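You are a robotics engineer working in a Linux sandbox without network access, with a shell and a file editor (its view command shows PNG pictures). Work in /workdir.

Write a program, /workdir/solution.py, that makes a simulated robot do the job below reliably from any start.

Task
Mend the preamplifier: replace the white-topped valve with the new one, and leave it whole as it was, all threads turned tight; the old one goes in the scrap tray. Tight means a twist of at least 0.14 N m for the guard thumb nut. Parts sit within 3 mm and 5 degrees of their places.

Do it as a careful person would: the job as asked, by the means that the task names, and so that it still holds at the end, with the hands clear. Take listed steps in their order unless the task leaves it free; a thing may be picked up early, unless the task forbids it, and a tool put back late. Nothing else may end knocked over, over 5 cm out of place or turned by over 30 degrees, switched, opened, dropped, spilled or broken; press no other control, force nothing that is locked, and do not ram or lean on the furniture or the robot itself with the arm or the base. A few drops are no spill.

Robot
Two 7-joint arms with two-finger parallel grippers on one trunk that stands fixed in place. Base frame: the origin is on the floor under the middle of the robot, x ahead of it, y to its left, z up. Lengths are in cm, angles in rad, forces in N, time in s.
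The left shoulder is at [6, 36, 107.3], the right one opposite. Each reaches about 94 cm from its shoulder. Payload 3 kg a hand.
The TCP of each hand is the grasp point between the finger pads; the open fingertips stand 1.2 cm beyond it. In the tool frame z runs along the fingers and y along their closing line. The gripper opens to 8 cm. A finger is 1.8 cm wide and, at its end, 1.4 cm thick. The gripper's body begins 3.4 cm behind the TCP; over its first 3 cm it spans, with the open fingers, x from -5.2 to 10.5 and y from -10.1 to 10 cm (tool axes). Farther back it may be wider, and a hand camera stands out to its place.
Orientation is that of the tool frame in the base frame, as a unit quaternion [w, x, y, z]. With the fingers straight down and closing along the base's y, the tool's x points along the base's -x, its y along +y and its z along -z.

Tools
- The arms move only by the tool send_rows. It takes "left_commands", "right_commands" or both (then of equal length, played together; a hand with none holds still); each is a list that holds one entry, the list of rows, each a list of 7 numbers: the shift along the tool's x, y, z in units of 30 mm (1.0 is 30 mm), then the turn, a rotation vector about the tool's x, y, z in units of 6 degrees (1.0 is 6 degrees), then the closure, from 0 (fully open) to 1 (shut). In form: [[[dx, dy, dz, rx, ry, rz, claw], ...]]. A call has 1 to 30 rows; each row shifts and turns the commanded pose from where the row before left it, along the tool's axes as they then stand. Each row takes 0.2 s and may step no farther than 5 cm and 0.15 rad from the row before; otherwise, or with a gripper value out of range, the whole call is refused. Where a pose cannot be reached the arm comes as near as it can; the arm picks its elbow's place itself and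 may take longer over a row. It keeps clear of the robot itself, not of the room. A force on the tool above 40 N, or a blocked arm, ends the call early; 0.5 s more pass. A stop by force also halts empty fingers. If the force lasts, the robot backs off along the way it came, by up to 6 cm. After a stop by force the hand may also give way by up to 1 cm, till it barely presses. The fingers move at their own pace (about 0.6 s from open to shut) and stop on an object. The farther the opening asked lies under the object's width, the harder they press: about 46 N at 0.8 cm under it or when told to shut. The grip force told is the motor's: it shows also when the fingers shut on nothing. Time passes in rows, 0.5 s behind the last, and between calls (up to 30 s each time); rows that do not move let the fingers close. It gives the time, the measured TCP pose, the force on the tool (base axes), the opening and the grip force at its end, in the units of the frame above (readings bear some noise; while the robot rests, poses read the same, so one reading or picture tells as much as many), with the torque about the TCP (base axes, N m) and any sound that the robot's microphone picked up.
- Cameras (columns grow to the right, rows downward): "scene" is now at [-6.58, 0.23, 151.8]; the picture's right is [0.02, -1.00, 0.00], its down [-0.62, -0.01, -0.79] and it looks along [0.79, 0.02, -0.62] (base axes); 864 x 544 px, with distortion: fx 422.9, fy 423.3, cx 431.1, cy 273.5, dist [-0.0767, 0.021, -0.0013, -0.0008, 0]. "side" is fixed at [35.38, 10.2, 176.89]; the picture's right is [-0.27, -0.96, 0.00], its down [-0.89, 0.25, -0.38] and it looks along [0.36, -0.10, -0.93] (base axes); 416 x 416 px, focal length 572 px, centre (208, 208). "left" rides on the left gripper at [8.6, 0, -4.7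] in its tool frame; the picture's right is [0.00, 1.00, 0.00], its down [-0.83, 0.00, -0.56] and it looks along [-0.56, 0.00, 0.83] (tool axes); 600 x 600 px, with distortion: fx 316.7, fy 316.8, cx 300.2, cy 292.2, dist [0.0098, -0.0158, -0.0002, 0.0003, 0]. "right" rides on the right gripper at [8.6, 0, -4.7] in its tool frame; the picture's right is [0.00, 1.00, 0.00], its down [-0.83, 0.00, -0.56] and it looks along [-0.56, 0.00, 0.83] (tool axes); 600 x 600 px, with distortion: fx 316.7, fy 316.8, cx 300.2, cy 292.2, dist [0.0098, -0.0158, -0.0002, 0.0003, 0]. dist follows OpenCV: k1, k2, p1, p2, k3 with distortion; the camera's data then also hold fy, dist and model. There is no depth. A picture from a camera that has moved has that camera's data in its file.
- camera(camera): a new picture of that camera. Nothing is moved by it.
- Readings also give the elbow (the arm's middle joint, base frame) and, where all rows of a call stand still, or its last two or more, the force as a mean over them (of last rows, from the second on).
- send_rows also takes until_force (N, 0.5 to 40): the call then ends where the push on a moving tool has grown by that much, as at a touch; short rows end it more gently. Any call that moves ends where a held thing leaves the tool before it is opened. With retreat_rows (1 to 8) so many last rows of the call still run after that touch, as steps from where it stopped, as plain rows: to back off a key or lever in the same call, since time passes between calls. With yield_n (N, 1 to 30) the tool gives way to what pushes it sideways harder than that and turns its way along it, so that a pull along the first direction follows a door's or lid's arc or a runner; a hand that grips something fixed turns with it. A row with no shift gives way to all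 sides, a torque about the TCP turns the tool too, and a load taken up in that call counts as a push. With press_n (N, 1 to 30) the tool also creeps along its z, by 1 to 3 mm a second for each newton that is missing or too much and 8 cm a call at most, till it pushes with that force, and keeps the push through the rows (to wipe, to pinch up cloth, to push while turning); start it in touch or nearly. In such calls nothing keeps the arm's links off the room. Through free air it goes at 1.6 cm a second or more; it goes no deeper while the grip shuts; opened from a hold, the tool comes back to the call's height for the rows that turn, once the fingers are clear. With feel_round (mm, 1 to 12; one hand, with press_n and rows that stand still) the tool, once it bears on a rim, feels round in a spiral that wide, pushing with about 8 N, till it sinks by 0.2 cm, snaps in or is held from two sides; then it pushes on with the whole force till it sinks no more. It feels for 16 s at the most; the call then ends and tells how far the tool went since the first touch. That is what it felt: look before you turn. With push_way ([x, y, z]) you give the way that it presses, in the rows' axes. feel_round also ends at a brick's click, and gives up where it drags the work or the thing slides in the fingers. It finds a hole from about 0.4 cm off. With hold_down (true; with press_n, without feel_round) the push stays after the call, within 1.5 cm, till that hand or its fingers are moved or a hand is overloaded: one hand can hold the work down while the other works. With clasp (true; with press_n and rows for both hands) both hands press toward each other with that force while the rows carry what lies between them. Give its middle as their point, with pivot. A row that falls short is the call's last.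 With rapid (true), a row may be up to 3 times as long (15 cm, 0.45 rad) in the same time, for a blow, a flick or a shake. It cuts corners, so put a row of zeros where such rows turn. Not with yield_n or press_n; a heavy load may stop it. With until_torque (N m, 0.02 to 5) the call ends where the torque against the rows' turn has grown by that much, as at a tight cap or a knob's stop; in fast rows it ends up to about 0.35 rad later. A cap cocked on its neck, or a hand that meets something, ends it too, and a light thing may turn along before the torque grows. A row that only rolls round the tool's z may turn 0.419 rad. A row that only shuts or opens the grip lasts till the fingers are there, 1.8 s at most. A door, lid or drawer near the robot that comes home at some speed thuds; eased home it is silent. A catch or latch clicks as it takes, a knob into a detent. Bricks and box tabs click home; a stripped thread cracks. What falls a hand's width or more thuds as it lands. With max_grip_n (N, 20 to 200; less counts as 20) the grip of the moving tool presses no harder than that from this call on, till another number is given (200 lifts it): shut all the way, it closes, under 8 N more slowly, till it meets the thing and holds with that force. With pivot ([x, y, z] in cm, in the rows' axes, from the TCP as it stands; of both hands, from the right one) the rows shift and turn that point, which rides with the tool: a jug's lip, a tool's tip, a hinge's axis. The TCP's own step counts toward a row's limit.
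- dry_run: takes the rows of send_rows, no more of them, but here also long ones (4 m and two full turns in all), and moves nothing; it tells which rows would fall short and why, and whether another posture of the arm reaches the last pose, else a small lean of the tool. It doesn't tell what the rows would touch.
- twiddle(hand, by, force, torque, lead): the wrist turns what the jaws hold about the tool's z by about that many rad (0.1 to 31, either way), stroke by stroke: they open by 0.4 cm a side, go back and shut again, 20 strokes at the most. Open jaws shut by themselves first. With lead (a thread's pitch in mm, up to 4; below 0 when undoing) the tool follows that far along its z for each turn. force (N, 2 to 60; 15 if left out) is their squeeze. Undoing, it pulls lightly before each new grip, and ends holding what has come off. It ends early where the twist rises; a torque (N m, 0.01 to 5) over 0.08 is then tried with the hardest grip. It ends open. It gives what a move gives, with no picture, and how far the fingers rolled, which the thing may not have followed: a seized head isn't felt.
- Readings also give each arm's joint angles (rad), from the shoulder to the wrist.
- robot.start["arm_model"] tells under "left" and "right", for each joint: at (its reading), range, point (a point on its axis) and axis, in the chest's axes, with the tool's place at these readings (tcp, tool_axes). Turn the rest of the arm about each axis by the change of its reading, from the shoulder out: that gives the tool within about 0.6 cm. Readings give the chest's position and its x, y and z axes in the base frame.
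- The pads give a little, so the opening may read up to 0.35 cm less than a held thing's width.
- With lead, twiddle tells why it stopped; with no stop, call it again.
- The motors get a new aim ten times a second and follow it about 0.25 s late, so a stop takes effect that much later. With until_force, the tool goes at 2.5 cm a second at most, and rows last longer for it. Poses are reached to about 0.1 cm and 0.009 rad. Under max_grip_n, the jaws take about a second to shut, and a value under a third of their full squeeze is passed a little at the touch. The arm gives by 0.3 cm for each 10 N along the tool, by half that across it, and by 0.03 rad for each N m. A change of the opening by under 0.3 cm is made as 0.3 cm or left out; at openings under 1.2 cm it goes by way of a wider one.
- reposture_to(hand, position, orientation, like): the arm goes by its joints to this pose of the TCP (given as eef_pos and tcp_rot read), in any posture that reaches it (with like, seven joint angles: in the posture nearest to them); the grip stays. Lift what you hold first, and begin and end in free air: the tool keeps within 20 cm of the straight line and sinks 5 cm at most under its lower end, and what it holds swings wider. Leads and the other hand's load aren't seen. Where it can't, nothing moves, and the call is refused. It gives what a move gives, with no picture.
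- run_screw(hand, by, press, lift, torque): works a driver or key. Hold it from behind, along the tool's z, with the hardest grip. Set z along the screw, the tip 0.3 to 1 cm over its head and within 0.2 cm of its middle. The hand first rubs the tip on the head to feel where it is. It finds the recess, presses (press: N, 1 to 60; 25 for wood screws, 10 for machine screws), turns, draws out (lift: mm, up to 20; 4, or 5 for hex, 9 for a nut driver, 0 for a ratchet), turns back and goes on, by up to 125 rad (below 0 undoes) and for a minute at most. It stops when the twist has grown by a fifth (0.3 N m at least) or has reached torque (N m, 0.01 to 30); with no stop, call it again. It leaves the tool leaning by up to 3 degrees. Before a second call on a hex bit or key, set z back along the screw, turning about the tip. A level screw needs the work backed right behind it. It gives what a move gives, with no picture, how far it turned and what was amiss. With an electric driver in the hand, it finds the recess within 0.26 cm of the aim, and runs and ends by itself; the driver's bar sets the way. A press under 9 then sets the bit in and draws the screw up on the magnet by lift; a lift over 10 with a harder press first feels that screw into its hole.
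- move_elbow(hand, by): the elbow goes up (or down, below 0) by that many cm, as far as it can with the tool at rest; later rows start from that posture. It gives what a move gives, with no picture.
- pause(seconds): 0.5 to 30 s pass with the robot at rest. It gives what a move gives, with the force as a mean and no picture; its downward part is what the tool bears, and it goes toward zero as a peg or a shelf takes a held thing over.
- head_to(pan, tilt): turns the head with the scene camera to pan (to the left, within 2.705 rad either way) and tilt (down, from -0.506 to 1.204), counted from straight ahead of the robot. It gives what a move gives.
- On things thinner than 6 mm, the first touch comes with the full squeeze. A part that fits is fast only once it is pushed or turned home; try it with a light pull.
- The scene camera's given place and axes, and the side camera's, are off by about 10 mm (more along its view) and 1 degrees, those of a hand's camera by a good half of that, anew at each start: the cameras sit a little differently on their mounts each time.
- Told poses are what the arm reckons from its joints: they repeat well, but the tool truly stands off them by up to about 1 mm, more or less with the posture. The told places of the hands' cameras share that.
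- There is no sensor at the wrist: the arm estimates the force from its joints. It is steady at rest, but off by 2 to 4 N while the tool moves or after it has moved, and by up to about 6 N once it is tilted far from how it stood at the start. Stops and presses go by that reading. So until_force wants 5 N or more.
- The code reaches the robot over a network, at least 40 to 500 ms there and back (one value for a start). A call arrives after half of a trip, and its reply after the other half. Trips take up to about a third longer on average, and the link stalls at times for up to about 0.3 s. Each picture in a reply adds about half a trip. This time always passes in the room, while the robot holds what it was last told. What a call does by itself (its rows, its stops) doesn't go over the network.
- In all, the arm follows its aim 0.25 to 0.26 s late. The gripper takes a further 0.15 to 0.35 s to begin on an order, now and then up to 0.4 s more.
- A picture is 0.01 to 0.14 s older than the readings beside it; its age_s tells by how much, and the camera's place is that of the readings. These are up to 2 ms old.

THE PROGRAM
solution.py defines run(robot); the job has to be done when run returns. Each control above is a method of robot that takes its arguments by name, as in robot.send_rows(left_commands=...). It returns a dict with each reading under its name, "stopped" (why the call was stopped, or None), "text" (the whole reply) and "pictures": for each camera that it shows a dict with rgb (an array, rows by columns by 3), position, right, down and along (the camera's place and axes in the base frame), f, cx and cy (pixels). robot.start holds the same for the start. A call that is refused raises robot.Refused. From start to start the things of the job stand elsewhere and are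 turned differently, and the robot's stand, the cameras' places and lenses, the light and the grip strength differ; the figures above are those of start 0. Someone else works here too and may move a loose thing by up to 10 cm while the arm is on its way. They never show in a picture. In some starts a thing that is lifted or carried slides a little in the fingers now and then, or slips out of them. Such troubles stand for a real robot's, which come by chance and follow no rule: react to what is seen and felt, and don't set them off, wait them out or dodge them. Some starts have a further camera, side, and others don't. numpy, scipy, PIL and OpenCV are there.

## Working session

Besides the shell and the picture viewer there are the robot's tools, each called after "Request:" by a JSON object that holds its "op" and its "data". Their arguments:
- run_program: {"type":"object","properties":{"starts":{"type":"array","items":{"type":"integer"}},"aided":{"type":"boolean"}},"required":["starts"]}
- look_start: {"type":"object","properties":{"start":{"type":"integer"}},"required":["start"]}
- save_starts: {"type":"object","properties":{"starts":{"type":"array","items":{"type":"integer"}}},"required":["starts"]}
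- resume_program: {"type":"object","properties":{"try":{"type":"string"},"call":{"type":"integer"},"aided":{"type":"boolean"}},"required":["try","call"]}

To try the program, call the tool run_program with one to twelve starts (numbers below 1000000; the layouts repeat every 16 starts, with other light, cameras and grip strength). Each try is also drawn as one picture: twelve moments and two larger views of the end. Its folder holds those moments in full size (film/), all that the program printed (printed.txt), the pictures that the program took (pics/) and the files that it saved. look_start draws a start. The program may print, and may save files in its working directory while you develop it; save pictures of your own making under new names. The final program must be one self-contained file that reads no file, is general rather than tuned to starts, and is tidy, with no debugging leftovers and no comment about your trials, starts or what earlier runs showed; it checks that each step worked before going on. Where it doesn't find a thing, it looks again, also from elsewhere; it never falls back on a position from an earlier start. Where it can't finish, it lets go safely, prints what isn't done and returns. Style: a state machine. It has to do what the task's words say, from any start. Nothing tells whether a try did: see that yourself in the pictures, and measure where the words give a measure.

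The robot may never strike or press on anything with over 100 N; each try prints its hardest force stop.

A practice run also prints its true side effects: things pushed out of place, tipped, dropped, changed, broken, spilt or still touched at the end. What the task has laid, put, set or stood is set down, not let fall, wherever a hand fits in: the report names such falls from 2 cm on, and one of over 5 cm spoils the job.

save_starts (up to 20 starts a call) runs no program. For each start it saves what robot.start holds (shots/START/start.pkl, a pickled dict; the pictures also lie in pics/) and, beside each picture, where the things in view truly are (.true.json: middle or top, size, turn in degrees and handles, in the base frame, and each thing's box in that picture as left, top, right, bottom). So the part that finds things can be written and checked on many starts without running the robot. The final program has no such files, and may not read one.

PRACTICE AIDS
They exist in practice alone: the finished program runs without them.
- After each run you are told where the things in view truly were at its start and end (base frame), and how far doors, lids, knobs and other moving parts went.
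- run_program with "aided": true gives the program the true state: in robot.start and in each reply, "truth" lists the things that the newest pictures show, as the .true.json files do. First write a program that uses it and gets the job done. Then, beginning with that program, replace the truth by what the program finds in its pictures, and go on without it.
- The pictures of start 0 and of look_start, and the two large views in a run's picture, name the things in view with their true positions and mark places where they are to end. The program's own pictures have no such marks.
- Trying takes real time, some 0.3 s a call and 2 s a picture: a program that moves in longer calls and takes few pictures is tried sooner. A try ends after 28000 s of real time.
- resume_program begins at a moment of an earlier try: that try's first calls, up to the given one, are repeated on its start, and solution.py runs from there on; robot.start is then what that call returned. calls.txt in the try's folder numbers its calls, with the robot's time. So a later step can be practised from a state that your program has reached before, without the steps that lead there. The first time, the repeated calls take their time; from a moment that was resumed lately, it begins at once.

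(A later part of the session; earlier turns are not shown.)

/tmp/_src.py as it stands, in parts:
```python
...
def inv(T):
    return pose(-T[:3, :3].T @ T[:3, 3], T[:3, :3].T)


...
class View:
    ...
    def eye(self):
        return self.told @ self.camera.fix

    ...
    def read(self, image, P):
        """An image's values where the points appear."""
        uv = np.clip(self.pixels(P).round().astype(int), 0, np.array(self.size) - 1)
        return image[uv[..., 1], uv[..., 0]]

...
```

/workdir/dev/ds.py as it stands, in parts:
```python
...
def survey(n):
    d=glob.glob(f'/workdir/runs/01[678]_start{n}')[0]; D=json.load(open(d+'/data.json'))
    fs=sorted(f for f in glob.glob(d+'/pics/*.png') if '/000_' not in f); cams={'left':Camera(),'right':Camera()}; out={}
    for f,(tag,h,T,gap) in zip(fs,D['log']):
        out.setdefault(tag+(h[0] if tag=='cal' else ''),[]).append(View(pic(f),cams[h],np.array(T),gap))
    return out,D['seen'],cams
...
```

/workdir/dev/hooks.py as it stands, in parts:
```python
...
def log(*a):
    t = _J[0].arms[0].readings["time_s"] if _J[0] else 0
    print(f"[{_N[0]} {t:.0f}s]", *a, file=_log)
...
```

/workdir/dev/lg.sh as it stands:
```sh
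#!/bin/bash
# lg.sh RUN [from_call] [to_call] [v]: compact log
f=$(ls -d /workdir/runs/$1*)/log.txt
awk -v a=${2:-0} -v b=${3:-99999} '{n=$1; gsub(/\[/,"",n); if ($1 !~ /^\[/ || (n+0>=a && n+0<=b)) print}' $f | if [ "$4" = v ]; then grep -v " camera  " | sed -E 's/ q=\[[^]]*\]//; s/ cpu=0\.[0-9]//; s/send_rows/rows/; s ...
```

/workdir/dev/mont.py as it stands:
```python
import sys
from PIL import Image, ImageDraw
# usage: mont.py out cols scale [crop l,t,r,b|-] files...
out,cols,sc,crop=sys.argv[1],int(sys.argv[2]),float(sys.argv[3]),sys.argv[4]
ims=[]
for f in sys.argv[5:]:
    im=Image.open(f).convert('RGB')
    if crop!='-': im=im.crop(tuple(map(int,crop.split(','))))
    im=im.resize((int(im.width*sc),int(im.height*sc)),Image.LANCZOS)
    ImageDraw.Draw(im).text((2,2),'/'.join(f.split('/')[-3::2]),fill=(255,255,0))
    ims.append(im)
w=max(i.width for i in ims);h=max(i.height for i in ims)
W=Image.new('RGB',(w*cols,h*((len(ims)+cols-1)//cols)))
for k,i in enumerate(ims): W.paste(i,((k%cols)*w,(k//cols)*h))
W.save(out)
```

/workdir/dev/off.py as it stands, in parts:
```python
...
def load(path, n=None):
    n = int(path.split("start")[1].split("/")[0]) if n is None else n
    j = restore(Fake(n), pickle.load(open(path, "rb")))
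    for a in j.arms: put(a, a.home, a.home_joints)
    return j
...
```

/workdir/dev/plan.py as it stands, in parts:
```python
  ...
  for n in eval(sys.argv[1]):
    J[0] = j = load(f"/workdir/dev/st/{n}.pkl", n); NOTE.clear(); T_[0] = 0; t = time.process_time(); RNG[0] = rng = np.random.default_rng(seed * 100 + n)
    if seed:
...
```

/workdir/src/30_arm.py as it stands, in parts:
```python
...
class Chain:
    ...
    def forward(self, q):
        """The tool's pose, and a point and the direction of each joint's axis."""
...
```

```bash
cd /workdir; W=260 dev/lg.sh 021 34 108 v
```

```text
[34 48s] calibrated right n=7 amp [71.07 9.87 80. ] -0.13 fix [ 0.31 0.31 -0.74] ERR [-0.03 -0.13 -0.02] yaw -0.1/-90.0 tilt 0.0/0
[34 48s] measure preamplifier sup=0.62 d=[0.02 0.05 0. ] at [71.09 9.92 79.98] 0.10 
[34 48s] seek scrap tray True [ 72.04 -22.85 79.98] ERR [ 0.14 -0.25 -0.02] yaw 66.7/-113.0 tilt 0.0/0
[34 48s] seek holder True [72.08 23.73 79.98] ERR [-0.02 -0.07 -0.02] yaw -2.4/-92.0 tilt 0.0/0
[34 48s] seek new valve True [69.04 31.08 81.7 ] ERR [0.08 0.03 0.03] yaw -133.9/119.0 tilt 92.4/93
[34 48s] STATE STAND_VALVE
[34 48s] choose new valve None
[34 48s] choose new valve None
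[34 48s] choose new valve ('left', array([-0.19, -0.06, 2.02]), array([ 1. , -0. , 0.07]))
[35 60s] l rows 1 p=[ 48.04 36.02 118.23] yaw=0.0 lean=0.3 F=[0.4 0.3 0.6] gap=3.81 cpu=10.1
[36 64s] r rows 20 p=[ 47.92 -36.15 118.19] yaw=-0.1 lean=0.3 F=[0.6 0.4 1.3] gap=7.99
[37 68s] l rows 15 p=[70.36 32.5 84.74] yaw=46.3 lean=1.7 F=[0.6 0.4 1.5] gap=3.81
[38 68s] measure new valve sup=0.38 d=[-0.05 -0.12 0. ] at [68.99 30.96 81.7 ] -133.67 ERR [ 0.02 -0.08 0.03] yaw -133.7/119.0 tilt 92.4/93
[39 69s] l rows 2 p=[70.44 32.43 84.74] yaw=46.3 lean=1.8 F=[-0.3 0.5 1.1] gap=3.81
[40 70s] l rows 2 p=[70.39 32.33 84.83] yaw=46.9 lean=1.8 F=[0. 0.7 0.6] gap=3.81
[41 71s] l rows 2 p=[70.43 32.42 84.82] yaw=46.3 lean=2.1 F=[ 0.7 -0.7 0.9] gap=3.81
[42 74s] l rows 8 {'until_force': 6.0} p=[70.45 32.36 81.84] yaw=46.8 lean=2.0 F=[ 2.1 -1.2 1.3] gap=3.81
[43 74s] measure new valve sup=0.38 d=[0.1 0.01 0. ] at [69.09 30.96 81.7 ] -133.31 ERR [ 0.1 -0.06 0.03] yaw -133.3/119.0 tilt 92.4/93
[44 75s] l rows 2 p=[70.54 32.39 81.84] yaw=46.9 lean=1.8 F=[ 1.8 -0.8 0.1] gap=3.81
[45 76s] l rows 2 p=[70.55 32.37 81.74] yaw=46.8 lean=2.0 F=[ 1.6 -1.2 0.5] gap=3.81
[46 77s] l rows 2 p=[70.54 32.38 81.85] yaw=46.8 lean=2.0 F=[ 1.7 -0.3 0.6] gap=3.81
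[47 78s] l rows 1 p=[70.49 32.4 81.84] yaw=46.8 lean=1.8 F=[ 1.1 -1.5 0.6] gap=3.05
[48 80s] l rows 10 p=[70.48 32.46 84.23] yaw=46.8 lean=1.8 F=[-0.8 -0.4 0.2] gap=3.05
[49 81s] l rows 2 p=[70.46 32.37 84.87] yaw=46.8 lean=1.6 F=[ 0.8 -0.7 0.8] gap=3.05
[50 81s] hold new valve sup=0.34 move=[-0.09 -0. -0.04] 0.9 belief ERR [ 0.09 -0.01 0.04] yaw -128.8/123.0 tilt 92.5/93 fit ERR [-0. -0.01 0.03] yaw -130.0/123.0 tilt 93.4/93
[51 90s] l rows 8 p=[70.5 32.34 85.85] yaw=2.4 lean=1.8 F=[ 1.5 -0.7 -0.3] gap=3.05 cpu=6.2
[52 90s] hold new valve sup=0.20 move=[-0.13 -0. 0.02] -0.3 belief ERR [ 0.12 -0.01 0.05] yaw -179.7/79.0 tilt 92.3/92 fit ERR [-0.01 -0.01 0.07] yaw 179.9/79.0 tilt 92.0/92
[52 90s] measure holder sup=0.59 d=[ 0.01 -0.07 0. ] at [72.09 23.66 79.98] -2.44 ERR [-0.01 -0.14 -0.02] yaw -2.4/-92.0 tilt 0.0/0
[53 92s] l rows 8 {'until_force': 6.0} p=[70.39 32.36 82.55] yaw=1.4 lean=1.8 F=[ 1.6 -1.5 0.6] gap=3.05
[54 94s] l rows 10 {'until_force': 6.0} p=[70.45 32.33 81.81] yaw=1.4 lean=1.8 F=[ 1.8 -1.6 0.5] gap=3.05 stopped in row 9 (left hand): the force on the tool changed by as much as was asked; the commanded pose now lies on the row's line, as far along as the to
[54 94s] let go new valve [68.44 32.35 81.67] [68.44 32.35 81.7 ]
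[55 96s] l rows 1 p=[70.38 32.34 81.83] yaw=1.8 lean=1.8 F=[ 1.2 -2. 0.3] gap=3.75
[56 98s] l rows 5 p=[70.39 32.34 85.82] yaw=1.8 lean=1.8 F=[ 2.1 -0.6 -0.1] gap=3.75
[56 98s] TROUBLE STAND_VALVE: the new valve lay awkwardly and was laid down anew
[56 98s] STATE STAND_VALVE
[56 98s] choose new valve ('left', array([-0.2, 0. , 5.9]), array([1., 0., 0.]))
[57 99s] l rows 1 p=[70.39 32.34 85.81] yaw=1.8 lean=1.8 F=[ 2.2 -0.6 -0.1] gap=4.56
[58 106s] l rows 30 p=[74.31 32.46 85.6 ] yaw=-178.4 lean=2.4 F=[ 0.3 -1.2 0.9] gap=4.56
[59 106s] measure holder sup=0.84 d=[0.05 0. 0. ] at [72.15 23.66 79.98] -2.34 ERR [ 0.05 -0.14 -0.02] yaw -2.3/-92.0 tilt 0.0/0
[59 106s] measure new valve sup=0.59 d=[ 0.09 -0.2 0. ] at [68.53 32.16 81.7 ] -177.22 ERR [ 0.02 -0.04 0.03] yaw -177.2/75.0 tilt 92.4/93
[60 107s] l rows 2 p=[74.46 32.51 85.65] yaw=-177.4 lean=2.4 F=[ 0.1 -1.8 1. ] gap=4.56
[61 108s] l rows 2 p=[74.48 32.37 85.66] yaw=-177.4 lean=2.3 F=[ 0.4 -1.4 0.9] gap=4.56
[62 109s] l rows 2 p=[74.37 32.48 85.66] yaw=-176.9 lean=2.3 F=[ 0.5 -1.6 0.6] gap=4.56
[63 112s] l rows 10 {'until_force': 6.0} p=[74.38 32.5 81.69] yaw=-177.1 lean=2.9 F=[ 0.4 -1.1 0.7] gap=4.56
[64 112s] measure new valve sup=0.40 d=[0.01 0.05 0. ] at [68.54 32.21 81.7 ] -177.13 ERR [0.03 0.01 0.03] yaw -177.1/75.0 tilt 92.4/93
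[65 113s] l rows 2 p=[74.49 32.52 81.73] yaw=-177.2 lean=2.2 F=[ 0.1 -1.1 0.8] gap=4.56
[66 114s] l rows 2 p=[74.38 32.53 81.6 ] yaw=-177.2 lean=2.2 F=[ 0.1 -1.2 0.4] gap=4.56
[67 115s] l rows 2 p=[74.48 32.5 81.64] yaw=-177.1 lean=2.8 F=[-1.5 -1.8 0. ] gap=4.56
[68 116s] l rows 1 p=[74.48 32.5 81.63] yaw=-177.1 lean=2.8 F=[-1.4 -1.7 0. ] gap=2.67
[69 119s] l rows 10 p=[74.49 32.48 84.09] yaw=-177.1 lean=2.6 F=[ 1.7 -0.9 -1. ] gap=2.67
[70 120s] l rows 3 p=[74.47 32.5 85.66] yaw=-177.3 lean=2.6 F=[ 0.5 -3.3 -0.2] gap=2.67
[71 120s] hold new valve sup=0.55 move=[ 0.07 0. -0.11] 0.7 belief ERR [ 0.02 -0.01 -0.06] yaw -173.1/76.0 tilt 92.3/93 fit ERR [ 0.09 -0.01 -0.14] yaw -171.1/76.0 tilt 91.5/93
[72 133s] l rows 30 p=[68.89 32.17 97.89] yaw=-5.7 lean=46.0 F=[ 1.8 -0.5 -2.1] gap=2.67 cpu=6.1
[73 136s] l rows 30 p=[68.91 32.1 97.89] yaw=46.5 lean=66.4 F=[ 2.5 -0.6 -3. ] gap=2.67 the left forearm leant on something, up to 16 N stops so far: 1 stopped in row 12 (left hand): the arm was blocked (forearm on something outside); the commanded pose is now
[73 136s] TROUBLE STAND_VALVE: the left arm was stopped: stopped in row 12 (left hand): the arm was blocked (forearm on something outside); the commanded pose is now the measured one
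[74 139s] l rows 13 p=[58.1 32.17 99.86] yaw=-0.1 lean=9.8 F=[ 0.7 -1.4 -0.7] gap=2.67 the left forearm leant on something, up to 18 N stops so far: 1
[76 142s] l rows 8 p=[ 47.99 36. 118.27] yaw=-0.0 lean=0.5 F=[ 0. -0.6 1.4] gap=2.67 stops so far: 1
[77 144s] r rows 10 p=[ 58.29 -13.3 99.9 ] yaw=-0.4 lean=9.9 F=[ 0. -0.1 1. ] gap=7.99 stops so far: 1
[78 144s] measure preamplifier sup=0.53 d=[ 0.1 -0.05 0. ] at [71.19 9.87 79.98] 0.16 
[78 144s] measure holder sup=0.70 d=[-0.04 0.07 0. ] at [72.11 23.73 79.98] -2.29 
[78 144s] STATE STAND_VALVE
[79 148s] r rows 10 p=[ 48.11 -36.02 118.39] yaw=0.3 lean=0.5 F=[-0.7 -0.1 1.7] gap=7.99 stops so far: 1
[80 153s] l rows 22 p=[72. 23.88 89.82] yaw=178.3 lean=89.9 F=[-0.5 -3.1 1.5] gap=2.67 stops so far: 1
[81 153s] hold new valve sup=0.45 move=[-0.03 0. -0.1 ] 0.1 belief ERR [ 0.08 -0.03 0.01] yaw -77.1/95.0 tilt 0.5/0 fit ERR [ 0.05 -0.03 -0.09] yaw -77.1/95.0 tilt 0.5/0
[81 153s] measure holder sup=0.70 d=[0.01 0.11 0. ] at [72.12 23.84 79.98] -2.28 ERR [ 0.02 0.04 -0.02] yaw -2.3/-92.0 tilt 0.0/0
[81 153s] measure holder sup=0.70 d=[ 0. -0. 0.] at [72.12 23.84 79.98] -2.28 ERR [ 0.02 0.04 -0.02] yaw -2.3/-92.0 tilt 0.0/0
[82 154s] l rows 2 p=[72.03 24.06 88.36] yaw=102.7 lean=89.5 F=[ 0.9 -1.2 1.1] gap=2.67 stops so far: 1
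[83 155s] l rows 2 p=[72.15 23.95 88.36] yaw=102.7 lean=89.5 F=[ 1.4 -1.2 0.8] gap=2.67 stops so far: 1
[84 156s] l rows 2 p=[72.02 24.08 88.29] yaw=-180.0 lean=90.0 F=[ 0.6 -1. 0.6] gap=2.67 stops so far: 1
[85 159s] l rows 13 {'until_force': 6.0} p=[72.02 24.04 86.59] yaw=-38.8 lean=90.1 F=[0.3 0.5 1.4] gap=2.67 stops so far: 1 stopped in row 12 (left hand): the force on the tool changed by as much as was asked; the commanded pose now lies on the row's line, as 
[85 159s] probe new valve off=[-0.05 -0.02 0.07] yaw=-0.27
[85 159s] let go new valve [72.07 23.83 80.65] [72.12 23.84 80.58]
[86 160s] l rows 1 p=[72.02 24.03 86.59] yaw=-38.8 lean=90.1 F=[0.3 0.3 1.1] gap=4.56 stops so far: 1
[87 162s] l rows 6 p=[72.02 24.04 91.56] yaw=-180.0 lean=90.0 F=[ 1.1 -1.4 -0.3] gap=4.56 stops so far: 1
[87 162s] STATE UNDO_NUTS
[87 162s] choose left nut ('left', array([0. , 0. , 1.45]), array([ 0., 0., -1.]))
[88 163s] l rows 1 p=[72.01 24.04 91.55] yaw=141.2 lean=89.9 F=[ 1.1 -1.6 -0.4] gap=3.86 stops so far: 1
[89 167s] l rows 20 p=[71.19 15.48 99.8 ] yaw=30.1 lean=0.1 F=[ 0. -1.4 0.3] gap=3.86 stops so far: 1
[90 167s] measure preamplifier sup=0.56 d=[-0.09 0.01 0. ] at [71.1 9.88 79.98] 0.18 
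[90 167s] measure holder sup=0.53 d=[-0.16 -0.18 0. ] at [71.96 23.66 79.98] -2.09 ERR [-0.14 -0.14 -0.02] yaw -2.1/-92.0 tilt 0.0/0
[90 167s] measure left nut sup=0.75 d=[-0. 0.02 0. ] at [71.08 15.5 94.38] 0.18 ERR [-0.02 -0.1 0.03] yaw 0.2/-90.0 tilt 0.0/0
[91 169s] l rows 2 p=[71.06 15.49 99.83] yaw=30.2 lean=0.2 F=[-0.2 -1.9 0.5] gap=3.86 stops so far: 1
[92 171s] l rows 9 {'until_force': 6.0} p=[71.1 15.47 95.87] yaw=30.3 lean=0.6 F=[ 0.6 -2.8 0.9] gap=3.86 stops so far: 1
[93 171s] measure left nut sup=0.75 d=[-0.02 -0.02 0. ] at [71.06 15.48 94.38] 0.18 ERR [-0.04 -0.12 0.03] yaw 0.2/-90.0 tilt 0.0/0
[94 172s] l rows 2 p=[71.1 15.5 95.76] yaw=30.0 lean=0.2 F=[ 0.5 -2.7 1.4] gap=3.86 stops so far: 1
[95 173s] l rows 2 p=[71.02 15.49 95.91] yaw=30.1 lean=0.4 F=[ 0.4 -2.4 1.3] gap=3.86 stops so far: 1
[96 174s] l rows 2 p=[71.04 15.5 95.81] yaw=30.1 lean=0.3 F=[ 0.4 -2.6 1.2] gap=3.86 stops so far: 1
[97 235s] l twiddle {'by': -12.5, 'force': 20, 'torque': 0.5, 'lead': -0.8} p=[71.08 15.57 95.99] yaw=26.8 lean=0.6 F=[ 1.2 -1.5 -0.4] gap=3.24 stops so far: 1 fingers rolled: -12.497 strokes: 5
[98 296s] l twiddle {'by': -12.5, 'force': 20, 'torque': 0.5, 'lead': -0.8} p=[71.12 15.6 96.2 ] yaw=22.7 lean=0.8 F=[ 1.1 -1.2 0.8] gap=3.27 stops so far: 1 fingers rolled: -12.497 strokes: 5
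[99 354s] l twiddle {'by': -12.5, 'force': 20, 'torque': 0.5, 'lead': -0.8} p=[71.02 15.62 96.83] yaw=18.6 lean=1.4 F=[ 1.1 -1.4 -1.1] gap=1.97 stops so far: 1 fingers rolled: -12.497 strokes: 5 stopped: it has come off its thread and is still held
[100 356s] l rows 1 p=[71.02 15.62 96.82] yaw=18.6 lean=1.4 F=[ 1.1 -1.5 -0.9] gap=1.94 stops so far: 1
[101 358s] l rows 10 p=[71.06 15.58 99.25] yaw=18.6 lean=1.4 F=[ 0.7 -0.9 -1. ] gap=0.95 stops so far: 1 stopped in row 10 (left hand): the held thing left the tool; the commanded pose is now the measured one
[101 358s] TROUBLE UNDO_NUTS: the left arm was stopped: stopped in row 10 (left hand): the held thing left the tool; the commanded pose is now the measured one
[102 359s] l rows 1 p=[71.06 15.59 99.25] yaw=18.6 lean=1.4 F=[ 0.7 -0.8 -0.9] gap=2.73 stops so far: 1
[103 360s] l rows 2 p=[71.06 15.62 99.84] yaw=18.6 lean=1.4 F=[ 0.7 -0.3 -1.1] gap=2.73 stops so far: 1
[104 362s] l rows 7 p=[58.14 32.15 99.86] yaw=0.1 lean=10.1 F=[ 1.2 -1.6 -0.1] gap=2.73 stops so far: 1
[106 365s] l rows 8 p=[ 48.11 35.97 118.39] yaw=-0.1 lean=0.1 F=[ 1.6 -1. -0.3] gap=2.73 stops so far: 1
[107 367s] r rows 10 p=[ 58.27 -13.37 99.88] yaw=-0.4 lean=10.0 F=[ 1.3 -0.5 2.2] gap=7.99 stops so far: 1
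[108 367s] measure preamplifier sup=0.49 d=[0.01 0.01 0. ] at [71.11 9.89 79.98] 0.30 
[108 367s] measure holder sup=0.44 d=[0.1 0.09 0. ] at [72.06 23.75 79.98] -1.93 
[108 367s] seek left nut False
[108 367s] seek left nut False
```

View /workdir/runs/021_start5/film.png

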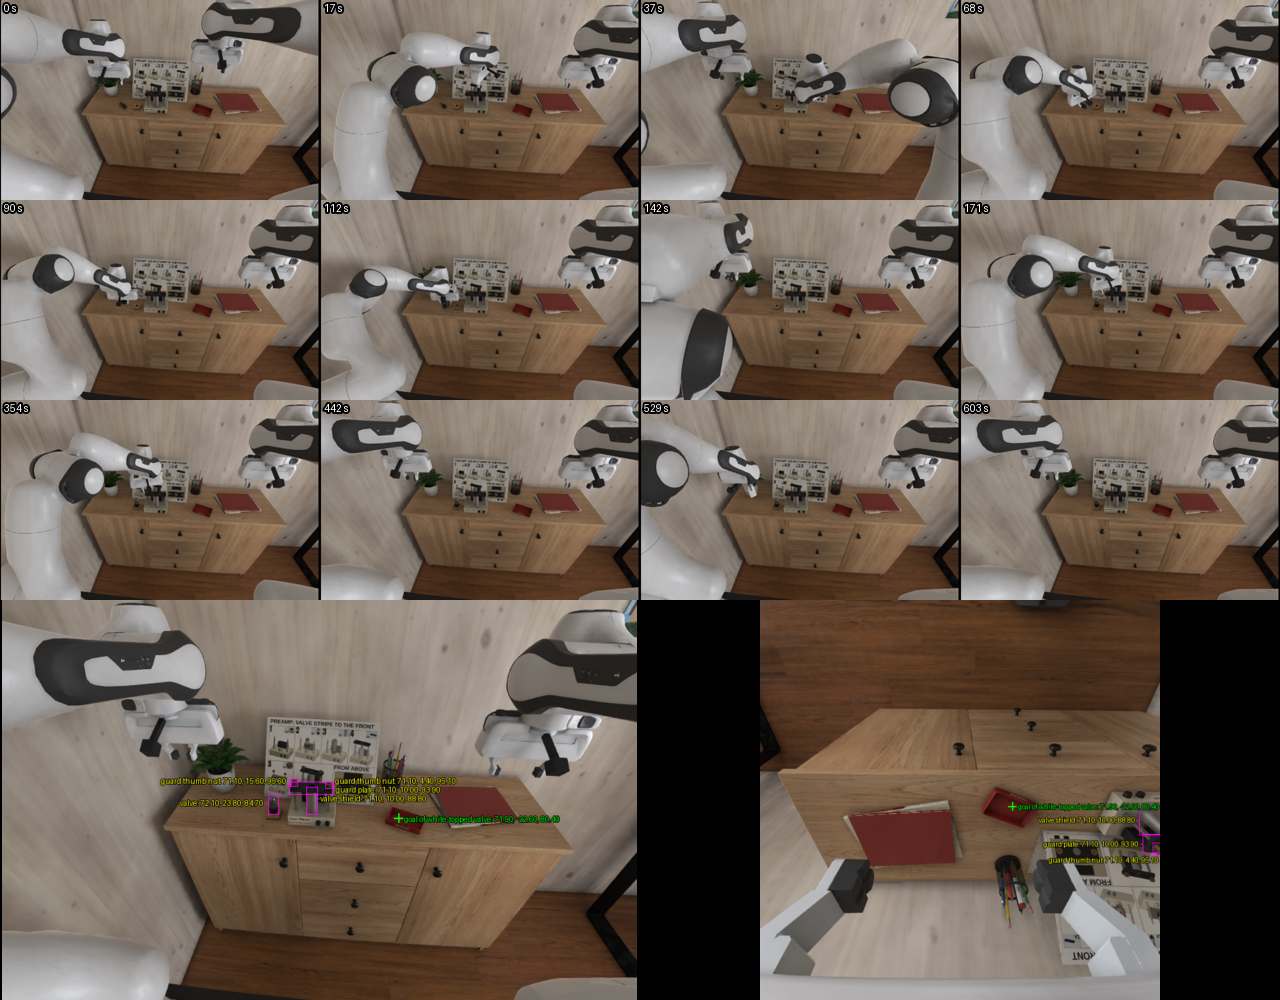

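```bash
cd /workdir; grep -E "^\[(35|37|51|56|58|63|70|72|73|74|76|80|87|89|97|99|104) .*(rows|twiddle)" runs/021_start5/log.txt | sed -E 's/F=.*q=/q=/; s/cpu.*//; s/  +/ /g' ; cat > /tmp/a.py <<'EOF'
exec(open("/workdir/dev/off.py").read())
import re
j = load("/workdir/runs/021_start5/state_0034.pkl"); L, R = j.arms
for l in open("/workdir/runs/021_start5/log.txt"):
    m = re.match(r"\[(\d+) .* l send_rows.* q=\[(.*?)\]", l)
    if m and int(m[1]) in (35, 37, 51, 58, 70, 72, 73, 74, 76, 80, 89): print(m[1], L.chain.forward(np.array([m[2].split()], float))[1][0, [3, 4]].ravel())
P = j.room.clutter; print(P[P[:, 1] > 62].min(0), P[P[:, 1] > 62].max(0), np.median(P[P[:, 1] > 62], 0))
print(L.home_joints, R.home_joints, L.chain.forward(L.home_joints[None])[1][0])
EOF
python /tmp/a.py; cat runs/021_start5/calls.txt | sed -n 72,75p | cut -c1-200
```

```text
[35 60s] l send_rows 1 p=[ 48.04 36.02 118.23] yaw=0.0 lean=0.3 q=[-0.36 -0.47 0.3 2.24 0.14 1.35 -0.13] 
[37 68s] l send_rows 15 p=[70.36 32.5 84.74] yaw=46.3 lean=1.7 q=[-0.23 0.61 0.31 1.85 -0.31 0.72 1.07] 
[51 90s] l send_rows 8 p=[70.5 32.34 85.85] yaw=2.4 lean=1.8 q=[-0.38 0.62 0.47 1.85 -0.41 0.73 0.35] 
[56 98s] l send_rows 5 p=[70.39 32.34 85.82] yaw=1.8 lean=1.8 q=[-0.37 0.61 0.46 1.86 -0.39 0.73 0.34] 
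[58 106s] l send_rows 30 p=[74.31 32.46 85.6 ] yaw=-178.4 lean=2.4 q=[-0.65 0.96 0.9 1.57 -0.82 1.08 -2.63] 
[63 112s] l send_rows 10 {'until_force': 6.0} p=[74.38 32.5 81.69] yaw=-177.1 lean=2.9 q=[-0.63 1.03 0.87 1.55 -0.86 1.04 -2.6 ] 
[70 120s] l send_rows 3 p=[74.47 32.5 85.66] yaw=-177.3 lean=2.6 q=[-0.65 0.97 0.91 1.55 -0.82 1.09 -2.61] 
[72 133s] l send_rows 30 p=[68.89 32.17 97.89] yaw=-5.7 lean=46.0 q=[-1.18 0.62 1.24 2.23 0.37 0.21 -0.78] 
[73 136s] l send_rows 30 p=[68.91 32.1 97.89] yaw=46.5 lean=66.4 q=[-1.31 1. 1.43 2.23 0.89 0.06 -0.3 ] 
[74 139s] l send_rows 13 p=[58.1 32.17 99.86] yaw=-0.1 lean=9.8 q=[-1.24 -0.2 1.31 2.38 0.31 0.67 -0.15] 
[76 142s] l send_rows 8 p=[ 47.99 36. 118.27] yaw=-0.0 lean=0.5 q=[-0.94 -0.64 0.72 2.22 0.41 1.44 -0.38] 
[80 153s] l send_rows 22 p=[72. 23.88 89.82] yaw=178.3 lean=89.9 q=[-0.78 1.01 0.81 1.77 1.15 1.04 0.68] 
[87 162s] l send_rows 6 p=[72.02 24.04 91.56] yaw=-180.0 lean=90.0 q=[-0.79 0.97 0.82 1.78 1.15 1.05 0.7 ] 
[89 167s] l send_rows 20 p=[71.19 15.48 99.8 ] yaw=30.1 lean=0.1 q=[-0.03 0.51 0.41 1.59 -0.22 1.09 0.96] 
[97 235s] l twiddle {'by': -12.5, 'force': 20, 'torque': 0.5, 'lead': -0.8} p=[71.08 15.57 95.99] yaw=26.8 lean=0.6 q=[ 0.21 0.52 0.11 1.63 -0.06 1. 0.81] 
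[99 354s] l twiddle {'by': -12.5, 'force': 20, 'torque': 0.5, 'lead': -0.8} p=[71.02 15.62 96.83] yaw=18.6 lean=1.4 q=[0.27 0.5 0.03 1.63 0.01 1.01 0.62] 
[104 362s] l send_rows 7 p=[58.14 32.15 99.86] yaw=0.1 lean=10.1 q=[ 0.11 -0.05 -0.03 2.39 -0. 0.63 0.07] 
35 [  0.07  31.15 139.06  39.18  34.74 138.83]
37 [ 30.5   39.14 128.71  61.53  34.12 105.15]
51 [ 30.03  41.55 128.76  61.58  35.04 106.29]
58 [ 32.9   48.29 121.23  67.39  36.73 106.43]
70 [ 33.01  48.31 121.    67.76  36.83 106.76]
72 [ 21.08  52.01 131.48  51.84  38.78 110.95]
73 [ 20.95  60.18 123.41  51.82  39.91 110.04]
74 [ 12.21  29.44 138.71  45.97  31.16 118.71]
76 [  2.22  21.57 136.36  39.68  33.08 138.99]
80 [ 31.41  52.69 119.3   61.95  42.88  96.62]
89 [ 28.15  33.36 131.2   63.11  19.04 120.49]
[88.67 64.49 81.6 ] [108.72  76.51 102.87] [97.49 70.57 90.26]
[-0.01 -0.44  0.01  2.23  0.    1.35 -0.  ] [ 0.15 -0.45 -0.12  2.23 -0.05  1.35  0.05] [[  6.03  36.   107.31]
 [  6.03  36.   107.31]
 [ -7.51  35.85 135.87]
 [ -0.05  35.86 139.4 ]
 [ 39.23  35.97 139.01]
 [ 39.23  35.97 139.01]
 [ 48.03  36.   128.31]]
72 132.9 s send_rows
73 135.8 s send_rows
74 139.1 s send_rows
75 139.2 s camera
```

```bash
cd /workdir; python dev/mont.py /tmp/m.png 2 0.9 - shots/9/pics/000_scene.png shots/1/pics/000_scene.png shots/0/pics/000_scene.png shots/15/pics/000_scene.png
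```

```text
(no output)
```

View /tmp/m.png

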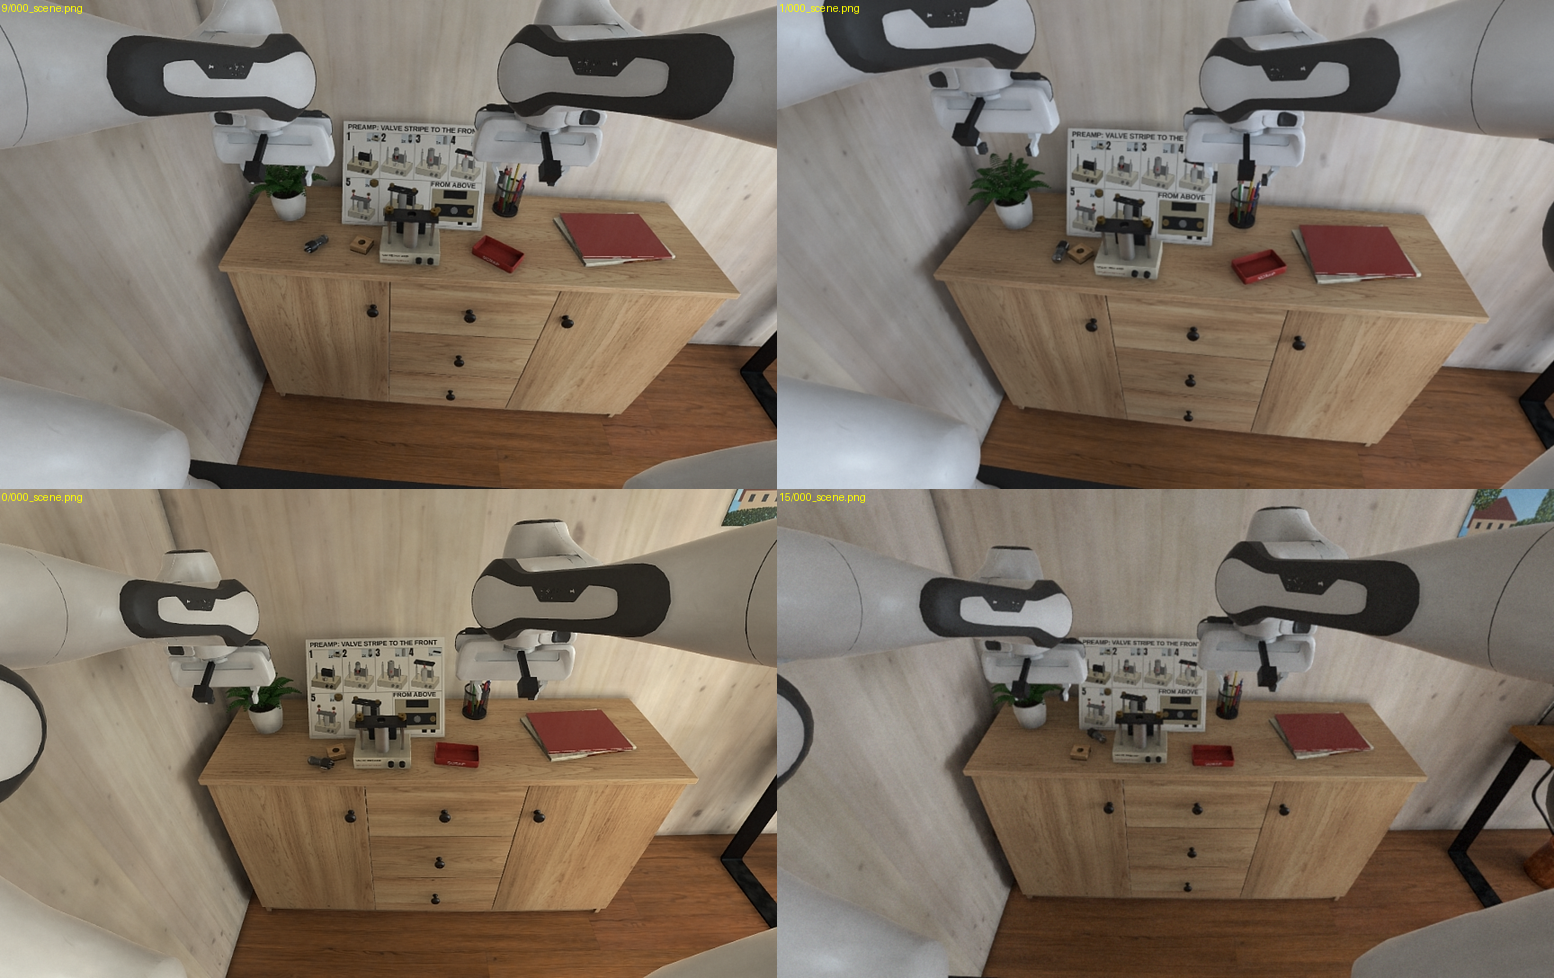

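```bash
cd /workdir; cat > /tmp/a.py <<'EOF'
exec(open("/workdir/dev/off.py").read())
for n in range(16):
    d = pickle.load(open(f"/workdir/dev/st/{n}.pkl", "rb")); W = d["room"][2]; C = d["room"][3]; s = d["parts"]["preamplifier"][1][:3, 3]
    def edge(W, k, sign):
        cols = np.floor(W[:, 1 - k] / 3).astype(int)
        return sign * np.median([(sign * W[cols == c, k]).max() for c in np.unique(cols)])
    front = edge(W, 0, -1); F = W[W[:, 0] < front + 16]
    wall = C[C[:, 1] > s[1] + 54]
    print(n, "front %.1f left %.1f right %.1f back %.1f" % (front - s[0], edge(F, 1, 1) - s[1], edge(W, 1, -1) - s[1], edge(W, 0, 1) - s[0]), "wall", len(wall), np.median(wall[:, 1]) - s[1] if len(wall) else None)
EOF
python /tmp/a.py; cat > /tmp/b.py <<'EOF'
exec(open("/workdir/dev/off.py").read()); exec(open("/workdir/dev/ds.py").read())
cal=pickle.load(open('/tmp/cal.pkl','rb')); n = 22
V, seen, cams = survey(n); cams["left"].fix = cal[n][0]["left"]; v = V["left"][0]; s = cal[n][1]["l"][:3, 3]
for u, w in ((580, 134), (466, 342), (300, 130)):
    r = v.eye[:3, :3] @ np.linalg.inv(v.K) @ (u, w, 1); print(v.eye[:3, 3] + r * (80 - v.eye[2, 3]) / r[2] - s)
EOF
python /tmp/b.py
```

```text
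0 front -8.4 left 53.0 right -52.1 back 23.5 wall 541 59.89894985564482
1 front -8.3 left 52.5 right -51.4 back 21.5 wall 187 59.9158189744692
2 front -8.3 left 53.5 right -51.2 back 22.9 wall 748 60.118300790011304
3 front -8.3 left 52.5 right -52.6 back 22.3 wall 590 59.67296493869682
4 front -8.2 left 53.4 right -53.1 back 23.4 wall 1185 60.25236947878929
5 front -8.2 left 53.4 right -48.8 back 20.3 wall 521 60.768636196282735
6 front -8.3 left 53.3 right -52.3 back 22.3 wall 757 60.25407175630385
7 front -8.3 left 52.5 right -51.1 back 22.1 wall 553 59.05845611169935
8 front -8.2 left 52.8 right -51.8 back 23.2 wall 468 60.68261737289191
9 front -8.3 left 59.9 right -49.0 back 20.5 wall 737 60.387744881987715
10 front -8.3 left 53.3 right -53.7 back 22.2 wall 591 58.94684505766922
11 front -8.3 left 52.4 right -51.4 back 19.5 wall 264 60.61467815323876
12 front -8.3 left 53.8 right -51.4 back 23.9 wall 690 60.16422000963426
13 front -8.3 left 52.1 right -52.7 back 22.6 wall 378 60.11216150900094
14 front -8.3 left 54.4 right -52.3 back 20.9 wall 894 59.80829366265092
15 front -8.3 left 53.5 right -48.3 back 21.8 wall 664 60.199113810130555
[-8.2  51.69  0.  ]
[25.11 53.05  0.  ]
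[-8.7  25.02  0.  ]
```

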